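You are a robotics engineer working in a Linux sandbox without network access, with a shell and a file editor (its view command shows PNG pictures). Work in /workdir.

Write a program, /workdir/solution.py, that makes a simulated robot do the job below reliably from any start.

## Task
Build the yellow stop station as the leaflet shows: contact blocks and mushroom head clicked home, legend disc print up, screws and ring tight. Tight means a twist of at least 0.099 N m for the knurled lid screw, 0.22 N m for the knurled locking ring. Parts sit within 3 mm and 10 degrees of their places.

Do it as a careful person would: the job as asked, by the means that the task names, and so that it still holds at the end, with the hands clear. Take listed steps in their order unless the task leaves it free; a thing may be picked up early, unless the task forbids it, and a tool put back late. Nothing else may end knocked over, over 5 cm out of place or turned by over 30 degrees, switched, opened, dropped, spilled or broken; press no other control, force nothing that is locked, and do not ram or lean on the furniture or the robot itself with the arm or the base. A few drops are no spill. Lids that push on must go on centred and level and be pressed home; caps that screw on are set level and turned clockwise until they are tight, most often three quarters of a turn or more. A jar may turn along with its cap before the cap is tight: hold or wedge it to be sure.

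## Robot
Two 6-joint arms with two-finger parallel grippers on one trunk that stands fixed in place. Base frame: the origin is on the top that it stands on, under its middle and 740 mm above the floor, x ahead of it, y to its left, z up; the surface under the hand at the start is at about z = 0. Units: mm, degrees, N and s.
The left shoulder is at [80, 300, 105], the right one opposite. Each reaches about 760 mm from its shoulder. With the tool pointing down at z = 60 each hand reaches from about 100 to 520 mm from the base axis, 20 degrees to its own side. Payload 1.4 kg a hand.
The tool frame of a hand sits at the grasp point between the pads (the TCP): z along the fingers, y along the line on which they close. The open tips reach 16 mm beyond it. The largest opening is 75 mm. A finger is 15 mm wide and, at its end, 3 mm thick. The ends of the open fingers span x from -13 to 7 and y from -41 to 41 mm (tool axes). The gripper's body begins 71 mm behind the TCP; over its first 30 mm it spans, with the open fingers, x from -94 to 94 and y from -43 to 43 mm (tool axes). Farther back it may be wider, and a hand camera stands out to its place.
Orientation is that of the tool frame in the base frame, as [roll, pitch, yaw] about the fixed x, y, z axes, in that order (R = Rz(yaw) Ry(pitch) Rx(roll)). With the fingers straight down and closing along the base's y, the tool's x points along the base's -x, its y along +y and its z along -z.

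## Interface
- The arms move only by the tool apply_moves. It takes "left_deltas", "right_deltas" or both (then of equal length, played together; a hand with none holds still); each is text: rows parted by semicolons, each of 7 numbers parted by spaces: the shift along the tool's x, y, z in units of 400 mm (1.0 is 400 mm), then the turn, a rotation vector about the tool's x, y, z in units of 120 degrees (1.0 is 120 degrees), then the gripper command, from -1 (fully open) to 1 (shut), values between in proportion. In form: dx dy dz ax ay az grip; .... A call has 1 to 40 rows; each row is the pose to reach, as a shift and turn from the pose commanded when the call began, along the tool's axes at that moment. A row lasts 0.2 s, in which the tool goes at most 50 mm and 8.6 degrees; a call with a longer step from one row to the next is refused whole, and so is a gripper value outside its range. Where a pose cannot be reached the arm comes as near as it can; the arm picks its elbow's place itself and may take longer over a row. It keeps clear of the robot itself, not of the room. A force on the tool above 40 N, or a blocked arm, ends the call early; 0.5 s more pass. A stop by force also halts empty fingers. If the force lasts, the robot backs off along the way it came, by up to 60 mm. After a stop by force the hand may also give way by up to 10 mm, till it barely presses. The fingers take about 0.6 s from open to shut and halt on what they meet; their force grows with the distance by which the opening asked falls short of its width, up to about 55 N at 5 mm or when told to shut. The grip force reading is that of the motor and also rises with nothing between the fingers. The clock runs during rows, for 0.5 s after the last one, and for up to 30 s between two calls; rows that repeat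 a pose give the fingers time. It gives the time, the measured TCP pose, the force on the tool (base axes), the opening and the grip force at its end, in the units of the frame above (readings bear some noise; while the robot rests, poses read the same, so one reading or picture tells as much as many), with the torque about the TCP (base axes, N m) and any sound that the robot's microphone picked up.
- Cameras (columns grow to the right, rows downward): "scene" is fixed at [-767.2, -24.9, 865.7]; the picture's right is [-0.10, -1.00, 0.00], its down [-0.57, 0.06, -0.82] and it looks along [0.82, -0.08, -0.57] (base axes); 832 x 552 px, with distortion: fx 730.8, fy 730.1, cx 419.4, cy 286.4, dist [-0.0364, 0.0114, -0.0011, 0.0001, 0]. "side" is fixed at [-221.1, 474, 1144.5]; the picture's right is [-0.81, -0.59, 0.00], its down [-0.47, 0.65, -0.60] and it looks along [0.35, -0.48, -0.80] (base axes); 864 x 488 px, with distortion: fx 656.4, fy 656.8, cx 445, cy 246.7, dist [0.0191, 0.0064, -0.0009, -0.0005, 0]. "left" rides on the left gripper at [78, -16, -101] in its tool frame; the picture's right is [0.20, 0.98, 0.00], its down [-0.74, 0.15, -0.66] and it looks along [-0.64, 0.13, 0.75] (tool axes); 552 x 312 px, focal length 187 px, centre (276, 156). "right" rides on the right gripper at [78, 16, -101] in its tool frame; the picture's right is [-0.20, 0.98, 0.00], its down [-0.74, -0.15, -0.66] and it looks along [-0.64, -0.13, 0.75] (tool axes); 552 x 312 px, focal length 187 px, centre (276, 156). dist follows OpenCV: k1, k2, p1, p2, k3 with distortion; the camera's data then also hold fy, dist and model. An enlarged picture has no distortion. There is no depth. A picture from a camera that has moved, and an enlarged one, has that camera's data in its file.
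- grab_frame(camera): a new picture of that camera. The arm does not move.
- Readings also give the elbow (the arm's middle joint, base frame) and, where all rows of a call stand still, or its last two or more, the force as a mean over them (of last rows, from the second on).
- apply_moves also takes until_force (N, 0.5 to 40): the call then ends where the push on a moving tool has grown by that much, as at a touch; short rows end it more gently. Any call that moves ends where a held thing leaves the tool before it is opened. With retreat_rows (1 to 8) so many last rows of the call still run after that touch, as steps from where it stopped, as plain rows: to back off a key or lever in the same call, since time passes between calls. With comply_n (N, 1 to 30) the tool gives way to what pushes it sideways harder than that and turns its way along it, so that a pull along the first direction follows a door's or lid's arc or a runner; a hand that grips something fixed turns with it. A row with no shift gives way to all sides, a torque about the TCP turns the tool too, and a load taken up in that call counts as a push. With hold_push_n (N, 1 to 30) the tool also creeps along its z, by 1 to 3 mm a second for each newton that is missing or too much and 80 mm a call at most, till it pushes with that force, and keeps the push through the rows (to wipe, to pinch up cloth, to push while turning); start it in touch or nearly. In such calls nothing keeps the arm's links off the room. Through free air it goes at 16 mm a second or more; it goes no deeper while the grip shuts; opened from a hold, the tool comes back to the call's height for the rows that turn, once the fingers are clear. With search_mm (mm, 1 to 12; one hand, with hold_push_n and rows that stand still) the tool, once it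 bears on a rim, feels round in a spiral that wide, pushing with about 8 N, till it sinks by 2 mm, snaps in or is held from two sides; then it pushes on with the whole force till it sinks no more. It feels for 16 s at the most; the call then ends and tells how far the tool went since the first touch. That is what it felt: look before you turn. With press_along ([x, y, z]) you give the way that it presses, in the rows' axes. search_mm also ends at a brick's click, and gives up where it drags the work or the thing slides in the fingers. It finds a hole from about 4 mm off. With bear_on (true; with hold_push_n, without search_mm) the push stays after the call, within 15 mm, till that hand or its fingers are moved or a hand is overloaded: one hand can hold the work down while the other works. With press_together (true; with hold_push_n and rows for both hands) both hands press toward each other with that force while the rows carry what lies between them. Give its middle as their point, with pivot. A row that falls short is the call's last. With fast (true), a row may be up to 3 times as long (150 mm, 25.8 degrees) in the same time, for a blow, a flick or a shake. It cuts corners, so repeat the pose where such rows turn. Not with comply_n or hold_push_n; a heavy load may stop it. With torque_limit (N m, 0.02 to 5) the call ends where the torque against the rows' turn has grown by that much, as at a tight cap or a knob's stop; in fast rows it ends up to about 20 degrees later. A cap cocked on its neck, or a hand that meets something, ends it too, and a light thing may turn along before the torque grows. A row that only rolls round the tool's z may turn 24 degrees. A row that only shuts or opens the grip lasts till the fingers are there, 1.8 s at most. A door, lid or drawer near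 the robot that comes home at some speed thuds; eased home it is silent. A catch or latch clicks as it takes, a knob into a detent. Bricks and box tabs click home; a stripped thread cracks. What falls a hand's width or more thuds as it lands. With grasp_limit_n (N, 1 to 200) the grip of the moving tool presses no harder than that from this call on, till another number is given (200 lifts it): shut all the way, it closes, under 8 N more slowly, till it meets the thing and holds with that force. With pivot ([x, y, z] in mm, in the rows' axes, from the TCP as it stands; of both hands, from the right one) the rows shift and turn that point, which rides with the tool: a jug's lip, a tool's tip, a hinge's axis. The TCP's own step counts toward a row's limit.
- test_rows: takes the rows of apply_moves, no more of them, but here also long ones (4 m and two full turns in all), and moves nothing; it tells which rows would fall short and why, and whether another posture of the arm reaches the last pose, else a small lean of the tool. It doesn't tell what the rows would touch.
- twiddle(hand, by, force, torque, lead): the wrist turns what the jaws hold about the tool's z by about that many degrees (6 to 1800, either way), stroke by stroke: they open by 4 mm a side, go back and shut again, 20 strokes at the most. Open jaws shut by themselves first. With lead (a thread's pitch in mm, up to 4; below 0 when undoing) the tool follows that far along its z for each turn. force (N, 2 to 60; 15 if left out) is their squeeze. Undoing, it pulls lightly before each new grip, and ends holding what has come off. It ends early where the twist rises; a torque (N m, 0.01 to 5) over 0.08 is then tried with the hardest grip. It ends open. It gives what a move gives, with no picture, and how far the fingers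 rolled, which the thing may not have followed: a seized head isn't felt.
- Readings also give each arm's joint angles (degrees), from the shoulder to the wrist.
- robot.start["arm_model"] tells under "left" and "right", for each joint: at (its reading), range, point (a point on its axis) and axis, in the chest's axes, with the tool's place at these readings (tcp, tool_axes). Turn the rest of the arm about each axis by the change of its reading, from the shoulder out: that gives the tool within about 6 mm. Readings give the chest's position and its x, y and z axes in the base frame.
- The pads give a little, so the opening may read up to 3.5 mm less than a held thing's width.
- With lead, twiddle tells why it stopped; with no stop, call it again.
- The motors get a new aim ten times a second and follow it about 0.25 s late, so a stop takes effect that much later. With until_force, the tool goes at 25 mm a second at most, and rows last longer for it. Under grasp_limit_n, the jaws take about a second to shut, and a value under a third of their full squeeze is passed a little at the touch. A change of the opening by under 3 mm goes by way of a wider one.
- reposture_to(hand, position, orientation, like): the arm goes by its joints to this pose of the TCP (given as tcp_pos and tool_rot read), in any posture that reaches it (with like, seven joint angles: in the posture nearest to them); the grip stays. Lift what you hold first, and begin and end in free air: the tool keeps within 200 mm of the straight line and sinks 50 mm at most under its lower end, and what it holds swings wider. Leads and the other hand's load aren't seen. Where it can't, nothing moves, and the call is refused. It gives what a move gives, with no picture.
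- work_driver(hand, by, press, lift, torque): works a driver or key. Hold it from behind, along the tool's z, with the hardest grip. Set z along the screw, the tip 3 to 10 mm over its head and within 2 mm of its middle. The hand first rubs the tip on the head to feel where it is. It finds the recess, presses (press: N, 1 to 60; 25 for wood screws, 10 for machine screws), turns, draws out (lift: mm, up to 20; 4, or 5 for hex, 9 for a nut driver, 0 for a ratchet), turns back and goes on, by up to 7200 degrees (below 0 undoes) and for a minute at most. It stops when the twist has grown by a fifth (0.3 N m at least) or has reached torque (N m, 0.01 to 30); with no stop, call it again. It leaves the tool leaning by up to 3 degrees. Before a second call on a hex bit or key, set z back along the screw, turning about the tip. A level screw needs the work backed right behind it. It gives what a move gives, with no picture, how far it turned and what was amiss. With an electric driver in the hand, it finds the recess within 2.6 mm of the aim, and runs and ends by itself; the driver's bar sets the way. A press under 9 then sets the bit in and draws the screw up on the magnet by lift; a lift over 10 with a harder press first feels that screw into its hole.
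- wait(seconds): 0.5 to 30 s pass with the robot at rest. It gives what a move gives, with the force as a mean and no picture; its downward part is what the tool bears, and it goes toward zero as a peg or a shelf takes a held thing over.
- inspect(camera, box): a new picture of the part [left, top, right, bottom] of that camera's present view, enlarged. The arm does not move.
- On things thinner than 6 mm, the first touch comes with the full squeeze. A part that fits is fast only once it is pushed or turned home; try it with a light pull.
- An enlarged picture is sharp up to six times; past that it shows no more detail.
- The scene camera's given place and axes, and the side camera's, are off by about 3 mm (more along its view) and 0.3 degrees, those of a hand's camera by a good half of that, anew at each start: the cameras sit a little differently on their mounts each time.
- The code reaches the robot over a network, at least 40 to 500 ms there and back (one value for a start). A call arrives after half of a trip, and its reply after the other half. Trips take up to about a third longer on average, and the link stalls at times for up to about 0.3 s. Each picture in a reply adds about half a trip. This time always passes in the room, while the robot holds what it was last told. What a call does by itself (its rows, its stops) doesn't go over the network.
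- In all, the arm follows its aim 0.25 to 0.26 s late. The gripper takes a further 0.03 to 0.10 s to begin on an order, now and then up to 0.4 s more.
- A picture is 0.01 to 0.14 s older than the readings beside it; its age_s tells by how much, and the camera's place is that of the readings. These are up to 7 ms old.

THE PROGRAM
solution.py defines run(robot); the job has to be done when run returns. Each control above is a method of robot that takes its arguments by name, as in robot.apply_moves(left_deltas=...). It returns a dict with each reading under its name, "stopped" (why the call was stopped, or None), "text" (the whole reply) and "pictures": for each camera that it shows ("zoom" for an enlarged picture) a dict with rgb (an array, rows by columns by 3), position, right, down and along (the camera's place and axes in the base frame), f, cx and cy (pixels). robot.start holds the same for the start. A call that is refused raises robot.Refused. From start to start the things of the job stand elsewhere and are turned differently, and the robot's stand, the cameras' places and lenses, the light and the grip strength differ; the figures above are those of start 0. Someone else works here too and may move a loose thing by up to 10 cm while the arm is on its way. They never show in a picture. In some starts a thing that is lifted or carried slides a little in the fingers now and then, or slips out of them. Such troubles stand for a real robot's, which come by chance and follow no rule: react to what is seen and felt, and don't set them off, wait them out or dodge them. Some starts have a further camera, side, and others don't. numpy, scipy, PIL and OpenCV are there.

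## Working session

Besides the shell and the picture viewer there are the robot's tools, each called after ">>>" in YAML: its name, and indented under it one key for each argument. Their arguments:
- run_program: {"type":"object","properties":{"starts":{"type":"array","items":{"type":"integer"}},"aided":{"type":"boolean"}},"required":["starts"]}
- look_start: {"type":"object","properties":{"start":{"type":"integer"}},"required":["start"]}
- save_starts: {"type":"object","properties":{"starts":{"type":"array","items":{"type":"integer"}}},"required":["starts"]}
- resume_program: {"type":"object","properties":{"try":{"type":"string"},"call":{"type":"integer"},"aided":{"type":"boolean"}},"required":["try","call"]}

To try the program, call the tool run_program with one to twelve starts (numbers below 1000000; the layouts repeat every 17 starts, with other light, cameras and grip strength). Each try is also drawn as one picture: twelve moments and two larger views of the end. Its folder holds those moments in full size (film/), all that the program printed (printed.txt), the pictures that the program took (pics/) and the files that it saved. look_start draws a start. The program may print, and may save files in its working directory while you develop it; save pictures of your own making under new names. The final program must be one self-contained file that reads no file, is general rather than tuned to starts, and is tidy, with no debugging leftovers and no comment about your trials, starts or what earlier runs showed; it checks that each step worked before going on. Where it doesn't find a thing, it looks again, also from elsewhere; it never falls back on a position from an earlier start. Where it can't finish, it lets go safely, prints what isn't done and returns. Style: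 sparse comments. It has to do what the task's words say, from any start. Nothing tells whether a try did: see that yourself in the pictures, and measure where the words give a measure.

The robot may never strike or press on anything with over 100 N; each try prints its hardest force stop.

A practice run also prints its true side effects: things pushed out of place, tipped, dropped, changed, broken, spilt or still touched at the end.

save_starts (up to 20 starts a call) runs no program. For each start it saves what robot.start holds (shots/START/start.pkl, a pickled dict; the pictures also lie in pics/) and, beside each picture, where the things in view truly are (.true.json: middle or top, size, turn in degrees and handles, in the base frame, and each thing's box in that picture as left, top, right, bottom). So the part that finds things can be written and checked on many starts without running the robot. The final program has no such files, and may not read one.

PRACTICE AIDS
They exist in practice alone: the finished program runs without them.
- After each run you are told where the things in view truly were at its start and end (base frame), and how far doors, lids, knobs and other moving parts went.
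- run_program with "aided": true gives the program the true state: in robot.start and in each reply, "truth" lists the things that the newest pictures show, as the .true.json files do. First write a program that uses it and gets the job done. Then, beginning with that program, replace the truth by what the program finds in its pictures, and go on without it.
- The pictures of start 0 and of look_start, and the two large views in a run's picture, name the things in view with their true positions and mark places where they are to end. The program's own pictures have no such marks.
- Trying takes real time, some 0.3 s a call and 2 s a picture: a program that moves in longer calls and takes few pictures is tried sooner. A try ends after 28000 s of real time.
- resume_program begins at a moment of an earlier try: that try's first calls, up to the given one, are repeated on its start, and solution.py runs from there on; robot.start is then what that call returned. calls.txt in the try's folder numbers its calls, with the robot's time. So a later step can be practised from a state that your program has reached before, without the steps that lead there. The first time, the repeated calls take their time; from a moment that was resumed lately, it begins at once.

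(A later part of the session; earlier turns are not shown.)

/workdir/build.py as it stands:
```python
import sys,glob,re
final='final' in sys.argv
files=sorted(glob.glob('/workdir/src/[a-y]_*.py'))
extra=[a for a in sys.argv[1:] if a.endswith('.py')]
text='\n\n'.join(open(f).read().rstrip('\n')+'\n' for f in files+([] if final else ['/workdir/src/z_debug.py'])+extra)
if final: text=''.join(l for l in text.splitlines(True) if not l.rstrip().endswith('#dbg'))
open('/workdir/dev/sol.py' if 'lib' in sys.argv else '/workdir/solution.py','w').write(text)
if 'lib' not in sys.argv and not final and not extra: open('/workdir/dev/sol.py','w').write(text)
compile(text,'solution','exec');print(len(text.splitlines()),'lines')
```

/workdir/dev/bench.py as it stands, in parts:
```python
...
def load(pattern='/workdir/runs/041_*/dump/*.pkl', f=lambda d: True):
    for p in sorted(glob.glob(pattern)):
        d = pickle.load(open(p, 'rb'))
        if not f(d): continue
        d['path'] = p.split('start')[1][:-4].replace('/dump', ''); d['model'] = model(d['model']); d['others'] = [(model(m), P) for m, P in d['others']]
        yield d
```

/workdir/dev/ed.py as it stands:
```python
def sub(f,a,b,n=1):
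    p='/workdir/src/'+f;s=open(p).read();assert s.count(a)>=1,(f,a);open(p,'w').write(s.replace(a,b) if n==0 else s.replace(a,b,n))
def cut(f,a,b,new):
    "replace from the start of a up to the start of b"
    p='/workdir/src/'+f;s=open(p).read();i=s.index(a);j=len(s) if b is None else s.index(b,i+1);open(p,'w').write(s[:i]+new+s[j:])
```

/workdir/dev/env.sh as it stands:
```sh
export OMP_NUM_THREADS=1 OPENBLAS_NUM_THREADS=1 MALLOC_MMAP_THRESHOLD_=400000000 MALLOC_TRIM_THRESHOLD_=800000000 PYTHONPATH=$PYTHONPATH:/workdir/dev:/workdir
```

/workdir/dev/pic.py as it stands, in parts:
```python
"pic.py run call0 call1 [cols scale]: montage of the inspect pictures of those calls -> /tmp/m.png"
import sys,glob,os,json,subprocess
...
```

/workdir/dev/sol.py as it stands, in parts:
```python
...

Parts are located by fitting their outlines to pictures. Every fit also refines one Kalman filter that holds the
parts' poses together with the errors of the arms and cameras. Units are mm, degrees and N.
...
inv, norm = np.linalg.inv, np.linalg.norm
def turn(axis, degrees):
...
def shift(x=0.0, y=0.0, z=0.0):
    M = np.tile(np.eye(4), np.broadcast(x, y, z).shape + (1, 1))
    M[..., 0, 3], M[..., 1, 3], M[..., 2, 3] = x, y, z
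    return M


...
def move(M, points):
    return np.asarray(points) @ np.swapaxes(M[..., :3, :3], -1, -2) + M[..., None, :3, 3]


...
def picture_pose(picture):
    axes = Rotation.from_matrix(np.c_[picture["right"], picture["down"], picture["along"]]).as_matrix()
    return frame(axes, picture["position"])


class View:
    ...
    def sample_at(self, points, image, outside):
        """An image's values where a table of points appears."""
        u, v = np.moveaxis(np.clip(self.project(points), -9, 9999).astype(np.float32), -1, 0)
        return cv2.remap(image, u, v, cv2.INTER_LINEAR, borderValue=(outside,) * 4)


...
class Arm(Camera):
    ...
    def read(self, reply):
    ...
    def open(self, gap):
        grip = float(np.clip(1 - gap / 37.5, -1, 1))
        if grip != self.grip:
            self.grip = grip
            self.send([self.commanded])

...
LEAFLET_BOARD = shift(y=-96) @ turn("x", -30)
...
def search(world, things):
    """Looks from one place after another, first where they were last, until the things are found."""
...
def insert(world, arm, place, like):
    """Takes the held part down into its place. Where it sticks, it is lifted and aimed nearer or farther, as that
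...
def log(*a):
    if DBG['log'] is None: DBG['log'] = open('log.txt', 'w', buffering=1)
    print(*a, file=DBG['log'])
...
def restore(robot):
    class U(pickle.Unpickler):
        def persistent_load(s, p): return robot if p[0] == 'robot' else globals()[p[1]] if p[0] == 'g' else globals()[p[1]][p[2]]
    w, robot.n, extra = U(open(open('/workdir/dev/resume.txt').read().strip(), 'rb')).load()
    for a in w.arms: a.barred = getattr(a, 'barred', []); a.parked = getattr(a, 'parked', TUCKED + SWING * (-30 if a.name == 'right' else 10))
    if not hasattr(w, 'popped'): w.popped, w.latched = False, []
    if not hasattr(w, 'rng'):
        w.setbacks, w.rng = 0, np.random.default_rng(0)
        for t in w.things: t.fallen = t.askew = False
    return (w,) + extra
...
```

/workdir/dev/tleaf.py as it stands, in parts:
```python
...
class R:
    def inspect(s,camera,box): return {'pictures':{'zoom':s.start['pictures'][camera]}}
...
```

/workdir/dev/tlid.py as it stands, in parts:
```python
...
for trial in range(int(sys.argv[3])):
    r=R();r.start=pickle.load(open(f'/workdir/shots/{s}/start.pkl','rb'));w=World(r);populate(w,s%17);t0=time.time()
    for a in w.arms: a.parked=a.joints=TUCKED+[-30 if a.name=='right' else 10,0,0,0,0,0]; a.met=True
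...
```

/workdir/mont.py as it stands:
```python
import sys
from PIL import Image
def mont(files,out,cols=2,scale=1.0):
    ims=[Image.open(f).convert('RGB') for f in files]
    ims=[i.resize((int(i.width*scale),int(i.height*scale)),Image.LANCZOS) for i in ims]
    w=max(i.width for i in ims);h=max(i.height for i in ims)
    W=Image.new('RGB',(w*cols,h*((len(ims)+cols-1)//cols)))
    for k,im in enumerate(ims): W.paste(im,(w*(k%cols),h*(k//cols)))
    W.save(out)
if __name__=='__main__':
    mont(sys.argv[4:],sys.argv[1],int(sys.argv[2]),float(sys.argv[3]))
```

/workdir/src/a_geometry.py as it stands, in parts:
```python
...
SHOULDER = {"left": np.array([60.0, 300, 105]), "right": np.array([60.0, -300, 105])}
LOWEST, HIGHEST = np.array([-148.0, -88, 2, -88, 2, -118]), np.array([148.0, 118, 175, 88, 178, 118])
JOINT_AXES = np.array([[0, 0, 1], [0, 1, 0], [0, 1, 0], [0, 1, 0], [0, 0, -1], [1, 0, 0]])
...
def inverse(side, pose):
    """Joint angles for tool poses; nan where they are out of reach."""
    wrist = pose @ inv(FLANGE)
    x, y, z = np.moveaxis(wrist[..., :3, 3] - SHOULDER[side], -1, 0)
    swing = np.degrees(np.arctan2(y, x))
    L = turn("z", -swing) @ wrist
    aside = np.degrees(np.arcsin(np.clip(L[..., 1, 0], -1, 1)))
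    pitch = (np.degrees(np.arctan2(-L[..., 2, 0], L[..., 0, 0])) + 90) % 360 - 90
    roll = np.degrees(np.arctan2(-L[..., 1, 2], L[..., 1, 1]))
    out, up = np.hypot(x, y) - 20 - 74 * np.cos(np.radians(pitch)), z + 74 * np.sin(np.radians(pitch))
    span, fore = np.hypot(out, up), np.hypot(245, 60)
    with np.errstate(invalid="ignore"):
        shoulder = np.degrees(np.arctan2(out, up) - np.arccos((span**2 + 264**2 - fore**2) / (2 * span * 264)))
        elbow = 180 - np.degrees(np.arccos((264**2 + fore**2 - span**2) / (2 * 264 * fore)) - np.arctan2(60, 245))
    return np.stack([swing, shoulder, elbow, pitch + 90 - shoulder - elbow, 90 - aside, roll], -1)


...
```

```bash
cd /workdir && . dev/env.sh && python3 - <<'E'
import sys; sys.path.insert(0,'dev')
from ed import *
sub('a_geometry.py','np.array([-148.0, -88, 2, -88, 2, -118])','np.array([-148.0, -88, 20, -88, 2, -118])')
sub('a_geometry.py','''    with np.errstate(invalid="ignore"):
''','''    span = np.where(span < 265 + fore, np.minimum(span, 263.999 + fore), span)  # readings are noisy
    with np.errstate(invalid="ignore"):
''')
E
ls shots | tr '\n' ' '; ls shots/3 shots/3/pics; python3 - <<'E'
import json,glob
for s in range(17):
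    fs=glob.glob(f'/workdir/shots/{s}/pics/*.true.json')
    out=set()
    for f in fs:
        d=json.load(open(f)); d=d if isinstance(d,list) else d.get('things',d)
        for t in d:
            if 'disc' in t['name']: out.add(str({k:v for k,v in t.items() if k in('tilt','upside_down','up')}))
    print(s,out)
print(t)
E
```

```text
0 1 10 11 12 13 14 15 16 17 18 19 2 20 21 22 23 24 25 26 27 28 29 3 30 31 32 33 4 5 6 7 8 9 shots/3:
pics
start.pkl

shots/3/pics:
000_left.json
000_left.png
000_left.true.json
000_right.json
000_right.png
000_right.true.json
000_scene.json
000_scene.png
000_scene.true.json
000_side.json
000_side.png
000_side.true.json
0 {"{'tilt': 0}"}
1 {"{'tilt': 0}"}
2 {"{'tilt': 0}"}
3 {"{'tilt': 0}"}
4 {"{'tilt': 0}"}
5 {"{'tilt': 0}"}
6 {"{'tilt': 0}"}
7 {"{'tilt': 0}"}
8 {"{'tilt': 0}"}
9 {"{'tilt': 0}"}
10 {"{'tilt': 0}"}
11 {"{'tilt': 0}"}
12 {"{'tilt': 0}"}
13 {"{'tilt': 0}"}
14 {"{'tilt': 0}"}
15 {"{'tilt': 0}"}
16 {"{'tilt': 0}"}
{'name': 'stop station leaflet', 'centre': [549.0, 32.0, 133.0], 'size': [420.0, 193.0, 265.0], 'yaw': -46.0, 'tilt': 0, 'foot_top_z': [0.0, 265.0], 'box': [0, 90, 257, 312]}
```

```bash
cd /workdir && . dev/env.sh && python3 build.py lib && cat > /tmp/lf.py <<'E'
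import sys; sys.path.insert(0,'/workdir/dev')
from sol import *
import json, pickle, glob
tiles=[]
for s in range(17):
    st=pickle.load(open(f'/workdir/shots/{s}/start.pkl','rb'))
    T=None
    for f in glob.glob(f'/workdir/shots/{s}/pics/*.true.json'):
        d=json.load(open(f)); d=d if isinstance(d,list) else d.get('things',d)
        T=next((t for t in d if 'leaflet' in t['name']),T)
    pose=shift(*T['centre'][:2])@turn('z',T['yaw'])@LEAFLET_BOARD
    X,Z=np.meshgrid(np.linspace(-210,210,320),np.linspace(303,0,230))
    P=move(pose,np.stack([X,0*X,Z],-1))
    pic=st['pictures']['scene']; v=View(pic)
    im=v.sample_at(move(inv(picture_pose(pic)),P),np.float32(pic['rgb']),0)
    im=np.clip(im/np.percentile(im,95)*240,0,255).astype(np.uint8).copy(); cv2.putText(im,str(s),(3,14),0,.5,(255,0,0),1); tiles.append(im)
tiles+= [0*im]*3
Image.fromarray(np.vstack([np.hstack(tiles[k:k+5]) for k in range(0,20,5)])).save('/tmp/m.png')
E
python3 /tmp/lf.py
```

```text
2276 lines
```

View /tmp/m.png

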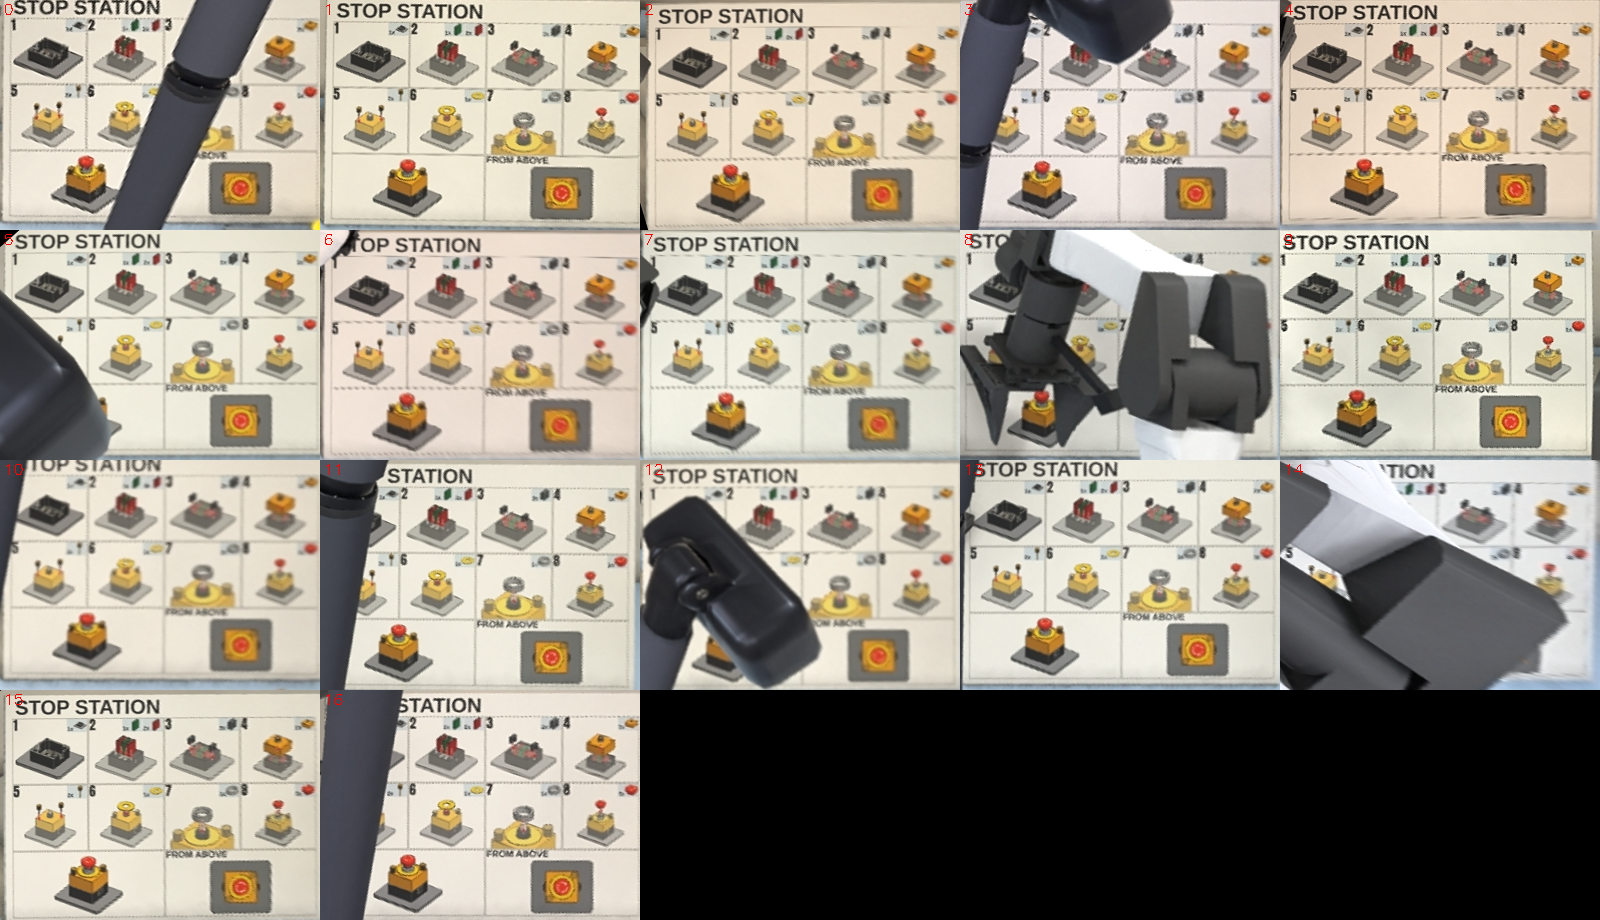

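```bash
cd /workdir && ls pics | head -30; grep -n 'legend disc' runs/051_start3013/log.txt | head -20 | cut -c1-140; ls runs/051_start3013/film
```

```text
7:    rec scene legend disc [ 585. -213.   31.] merit 0.82 [ 590.46 -223.85   29.61] up [-0.  0.  1.] 
8:  fit003 scene legend disc ok s=0.84 z=0.3 len=118 [ 0.46 -0.08 -0.74  0.02  0.05 -0.  ]  
36:    rec right legend disc [ 582. -225.   31.] merit 0.90 [ 590.96 -227.29   29.64] up [-0. -0.  1.] 
37:  fit016 right legend disc ok s=0.85 z=0.7 len=169 [-0.47 -1.18  0.14 -0.1   0.02 -0.27]  
404:  plan legend disc [ 588.3  -225.2    29.97] right total 6.7 direct lean 32 w 56.6 0 None tilt 0.00 up [-0.  0.  1.] 
405:    rec right legend disc [ 588.3  -225.2    30.93] merit 0.94 [ 588.13 -225.84   28.85] up [-0.01  0.    1.  ] 
406:  fit191 right legend disc ok s=0.84 z=1.5 len=162 [-0.21 -0.62 -1.05 -0.03  0.2  -0.04]  
407:  fit192 right legend disc ok s=0.71 z=1.2 len=152 [ 0.06  1.34 -0.27  0.    0.08  0.12]  
410:  fit193 right legend disc(held) ok s=0.69 z=0.8 len=131 [ 0.21  0.04  0.39 -0.43 -0.14  0.  ]  
413:  fit195 right legend disc(held) ok s=0.81 z=0.3 len=133 [ 0.03  0.01 -0.01 -0.08  0.02  0.  ]  
415:  fit197 right legend disc(held) ok s=0.83 z=0.2 len=132 [ 0.03  0.   -0.02 -0.05 -0.01  0.  ]  
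417:  fit199 right legend disc(held) ok s=0.85 z=0.2 len=129 [ 0.02  0.02 -0.01 -0.02 -0.01  0.  ]  
420:  fit201 right legend disc(held) ok s=0.87 z=0.1 len=131 [ 0.02  0.01 -0.01 -0.02 -0.01  0.  ]  
423:  fit203 right legend disc(held) ok s=0.84 z=0.1 len=112 [ 0.02  0.01 -0.01  0.    0.01 -0.  ]  
426:    best_of legend disc [0.9  0.9  0.88 0.18 0.13 0.06 0.11]
427:  fit205 right legend disc ok s=0.90 z=1.5 len=136 [ 0.31 -0.52  0.81 -0.3   0.87 -0.04]  
428:  height legend disc 0.90 [ 0.16 -0.59  0.81 -0.07  0.91 -0.04]
429:CHECKPOINT 545 DONE legend disc t=954
00_0s.png
01_34s.png
02_83s.png
03_124s.png
04_200s.png
05_285s.png
06_441s.png
07_607s.png
08_748s.png
09_883s.png
10_1089s.png
11_1240s.png
```

```bash
cd /workdir && . dev/env.sh && cat > solution.py <<'E'
def run(robot):
    import numpy as np
    from PIL import Image
    pic = robot.start["pictures"]["scene"]
    P = np.array([pic["right"], pic["down"], pic["along"]])
    t = robot.start["truth"]; t = t if isinstance(t, list) else t["things"]
    leaf = next(x for x in t if "leaflet" in x["name"])
    l, tp, r, b = leaf["box"]
    print(leaf)
    for k, (u, v) in enumerate(((0.75, 0.8), (0.28, 0.8), (0.38, 0.5))):
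        cx, cy = l + u * (r - l), tp + v * (b - tp)
        z = robot.inspect(camera="scene", box=[int(cx - 48), int(cy - 32), int(cx + 48), int(cy + 32)])
        Image.fromarray(z["pictures"]["zoom"]["rgb"]).save(f"z{k}.png")
E
```

```text
(no output)
```

>>> run_program:
  starts: [9]
  aided: true

```text
start 9: the program crashed; ended at 0 s after 0 calls; force stops 0; side effects: none; picture: runs/053_start9/film.png
truly, at the start (base frame, mm): stop station base middle [305.0, 83.0, 24.0], turned 73.0 degrees; cable grommet middle [451.0, 148.0, 10.0], turned 71.0 degrees; cable grommet middle [204.0, 317.0, 10.0], turned -145.0 degrees; stop station lid middle [321.0, -208.0, 30.0], turned -87.0 degrees; legend disc middle [453.0, -119.0, 31.0], turned -85.0 degrees; contact block middle [204.0, 253.0, 22.0], turned 163.0 degrees; contact block middle [288.0, 380.0, 22.0], turned 149.0 degrees; contact block middle [186.0, -1.0, 22.0], turned -28.0 degrees; knurled lid screw middle [440.0, 106.0, 8.0], turned -76.0 degrees; knurled lid screw middle [155.0, -189.0, 8.0], turned -28.0 degrees; knurled locking ring middle [343.0, -96.0, 5.0], turned 64.0 degrees; mushroom head middle [176.0, 378.0, 11.0], turned 47.0 degrees; screw holder middle [448.0, -74.0, 18.0], turned -85.0 degrees; stop station leaflet middle [610.0, 84.0, 133.0], turned -89.0 degrees
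truly, at the end (base frame, mm): stop station base middle [305.0, 83.0, 24.0], turned 73.0 degrees; cable grommet middle [451.0, 148.0, 10.0], turned 71.0 degrees; cable grommet middle [204.0, 317.0, 10.0], turned -145.0 degrees; stop station lid middle [321.0, -208.0, 30.0], turned -87.0 degrees; legend disc middle [453.0, -119.0, 31.0], turned -85.0 degrees; contact block middle [204.0, 253.0, 22.0], turned 163.0 degrees; contact block middle [288.0, 380.0, 22.0], turned 149.0 degrees; contact block middle [186.0, -1.0, 22.0], turned -28.0 degrees; knurled lid screw middle [440.0, 106.0, 8.0], turned -76.0 degrees; knurled lid screw middle [155.0, -189.0, 8.0], turned -28.0 degrees; knurled locking ring middle [343.0, -96.0, 5.0], turned 64.0 degrees; mushroom head middle [176.0, 378.0, 11.0], turned 47.0 degrees; screw holder middle [448.0, -74.0, 18.0], turned -85.0 degrees; stop station leaflet middle [610.0, 84.0, 133.0], turned -89.0 degrees
Traceback (most recent call last):
  File "solution.py", line 8, in run
    l, tp, r, b = leaf["box"]
                  ~~~~^^^^^^^
KeyError: 'box'
```

```bash
cd /workdir && . dev/env.sh && d=$(ls -d runs/*_start9 | tail -1) && python3 mont.py /tmp/m.png 2 0.9 $d/z0.png $d/z1.png $d/z2.png runs/051_start3013/fits/205.jpg
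```

```text
Traceback (most recent call last):
  File "/workdir/mont.py", line 11, in <module>
    mont(sys.argv[4:],sys.argv[1],int(sys.argv[2]),float(sys.argv[3]))
    ~~~~^^^^^^^^^^^^^^^^^^^^^^^^^^^^^^^^^^^^^^^^^^^^^^^^^^^^^^^^^^^^^^
  File "/workdir/mont.py", line 4, in mont
    ims=[Image.open(f).convert('RGB') for f in files]
         ~~~~~~~~~~^^^
FileNotFoundError: [Errno 2] No such file or directory: 'runs/053_start9/z0.png'
```

View /tmp/m.png

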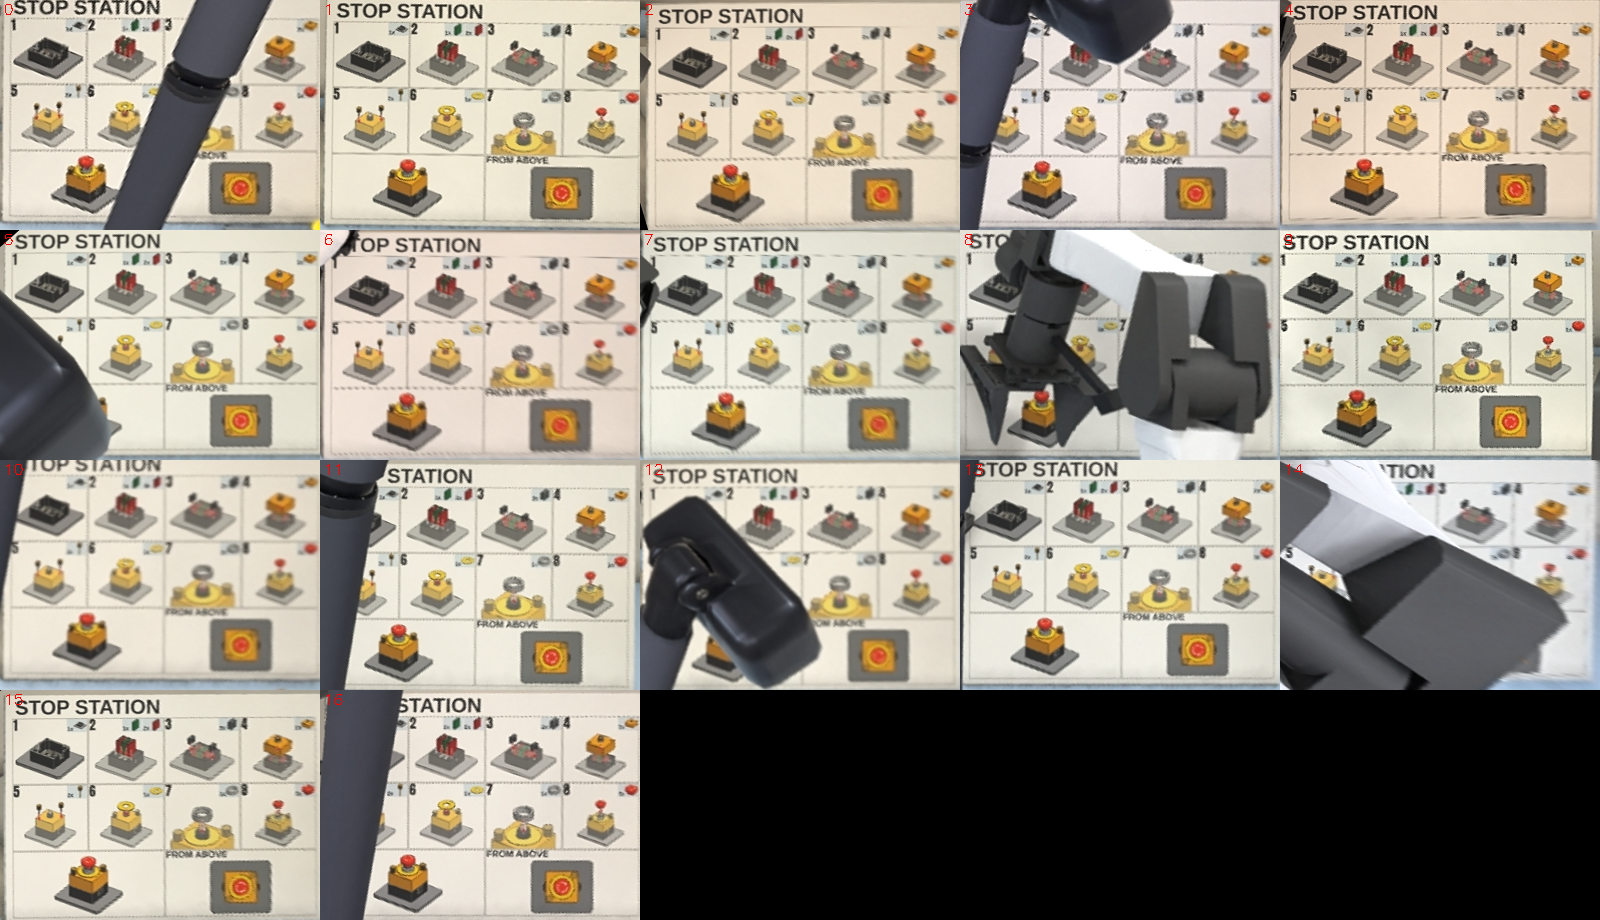

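```bash
cd /workdir && . dev/env.sh && B=$(python3 -c "
import json
d=json.load(open('shots/9/pics/000_scene.true.json')); d=d if isinstance(d,list) else d['things']
print([t['box'] for t in d if 'leaflet' in t['name']][0])") && echo $B && cat > solution.py <<E
def run(robot):
    from PIL import Image
    l, tp, r, b = $B
    for k, (u, v) in enumerate(((0.75, 0.8), (0.28, 0.8), (0.38, 0.5))):
        cx, cy = l + u * (r - l), tp + v * (b - tp)
        z = robot.inspect(camera="scene", box=[int(cx - 48), int(cy - 32), int(cx + 48), int(cy + 32)])
        Image.fromarray(z["pictures"]["zoom"]["rgb"]).save(f"z{k}.png")
E
```

```text
[465, 6, 743, 277]
```

>>> run_program:
  starts: [9]
  aided: true

```text
start 9: the program ran to its end; ended at 2 s after 3 calls; force stops 0; side effects: none; picture: runs/054_start9/film.png
truly, at the start (base frame, mm): stop station base middle [305.0, 83.0, 24.0], turned 73.0 degrees; cable grommet middle [451.0, 148.0, 10.0], turned 71.0 degrees; cable grommet middle [204.0, 317.0, 10.0], turned -145.0 degrees; stop station lid middle [321.0, -208.0, 30.0], turned -87.0 degrees; legend disc middle [453.0, -119.0, 31.0], turned -85.0 degrees; contact block middle [204.0, 253.0, 22.0], turned 163.0 degrees; contact block middle [288.0, 380.0, 22.0], turned 149.0 degrees; contact block middle [186.0, -1.0, 22.0], turned -28.0 degrees; knurled lid screw middle [440.0, 106.0, 8.0], turned -76.0 degrees; knurled lid screw middle [155.0, -189.0, 8.0], turned -28.0 degrees; knurled locking ring middle [343.0, -96.0, 5.0], turned 64.0 degrees; mushroom head middle [176.0, 378.0, 11.0], turned 47.0 degrees; screw holder middle [448.0, -74.0, 18.0], turned -85.0 degrees; stop station leaflet middle [610.0, 84.0, 133.0], turned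 -89.0 degrees
truly, at the end (base frame, mm): stop station base middle [305.0, 83.0, 24.0], turned 73.0 degrees; cable grommet middle [451.0, 148.0, 10.0], turned 71.0 degrees; cable grommet middle [204.0, 317.0, 10.0], turned -145.0 degrees; stop station lid middle [321.0, -208.0, 30.0], turned -87.0 degrees; legend disc middle [453.0, -119.0, 31.0], turned -85.0 degrees; contact block middle [204.0, 253.0, 22.0], turned 163.0 degrees; contact block middle [288.0, 380.0, 22.0], turned 149.0 degrees; contact block middle [186.0, -1.0, 22.0], turned -28.0 degrees; knurled lid screw middle [440.0, 106.0, 8.0], turned -76.0 degrees; knurled lid screw middle [155.0, -189.0, 8.0], turned -28.0 degrees; knurled locking ring middle [343.0, -96.0, 5.0], turned 64.0 degrees; mushroom head middle [176.0, 378.0, 11.0], turned 47.0 degrees; screw holder middle [448.0, -74.0, 18.0], turned -85.0 degrees; stop station leaflet middle [610.0, 84.0, 133.0], turned -89.0 degrees
```

```bash
cd /workdir && . dev/env.sh && d=$(ls -d runs/*_start9 | tail -1) && python3 mont.py /tmp/m2.png 2 0.9 $d/z0.png $d/z1.png $d/z2.png runs/051_start3013/fits/205.jpg
```

```text
(no output)
```

View /tmp/m2.png

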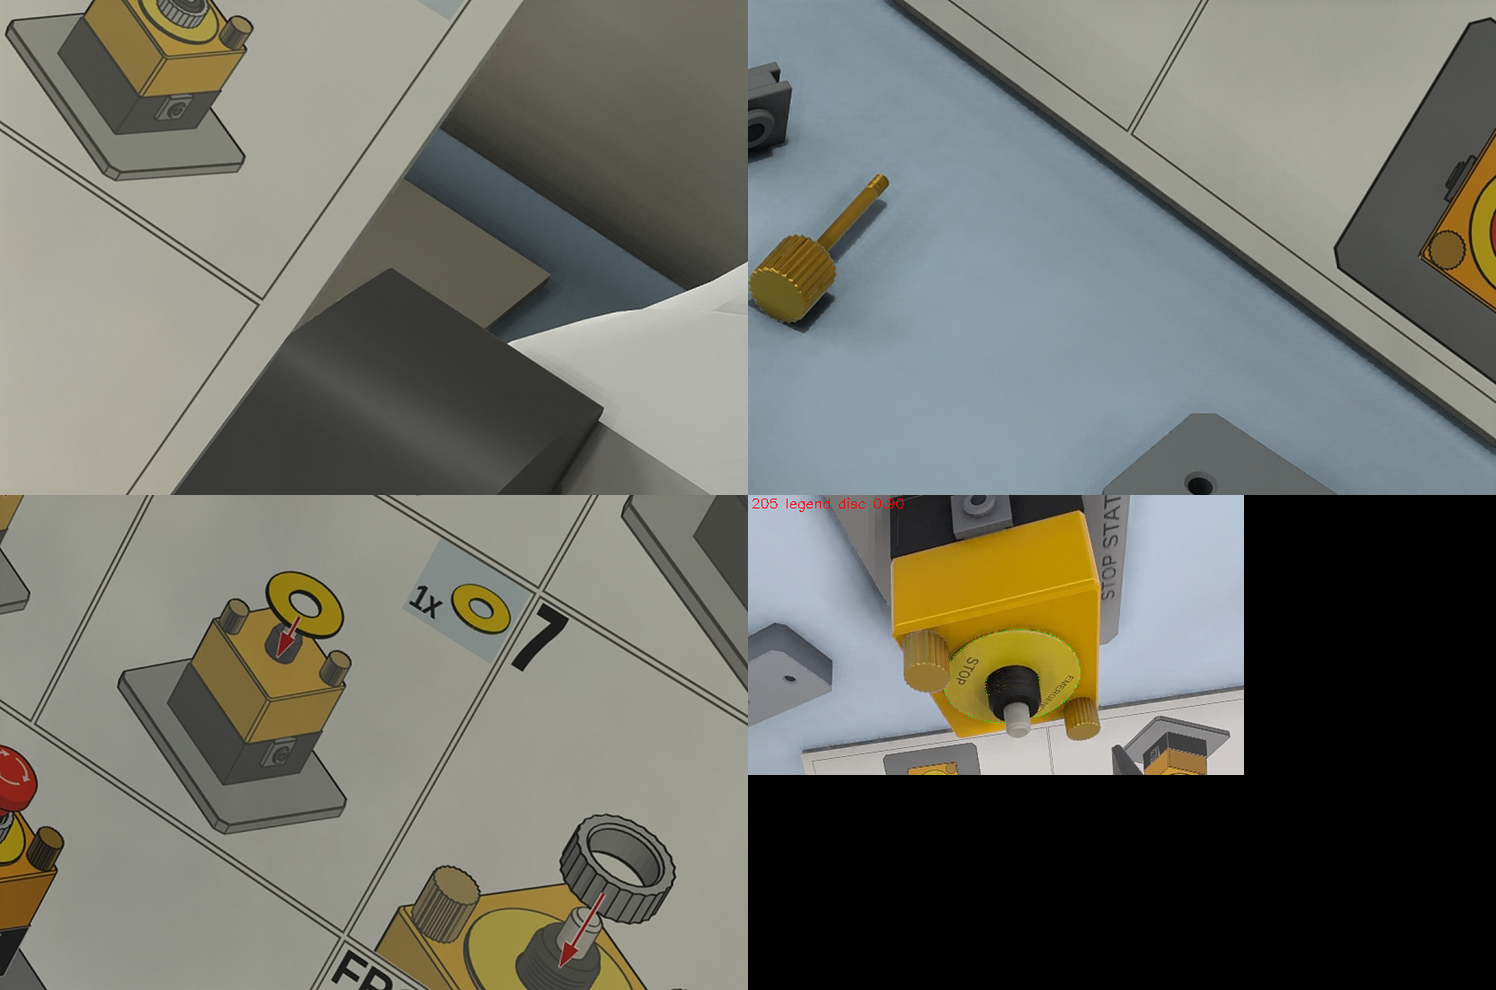

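```bash
cd /workdir && . dev/env.sh && python3 build.py && cat > dev/sum.py <<'E'
import sys,glob,re
for d in sorted(glob.glob('/workdir/runs/%s_start*'%sys.argv[1])):
    L=open(d+'/log.txt').read().split('\n')
    print(d.split('start')[-1], L[0].split('layout')[-1], [l for l in L if l.startswith('END')], 'BAD',sum('BAD' in l for l in L), 'stuck', sum('lowered' in l for l in L), 'via', sum('via table' in l for l in L))
    for l in L:
        if l.startswith(('TROUBLE','CRASH')) or 'STOP' in l and 'torque' not in l or re.search('pop|thud|crack',l): print('     ',l.strip()[:150])
E
```

```text
2276 lines
```

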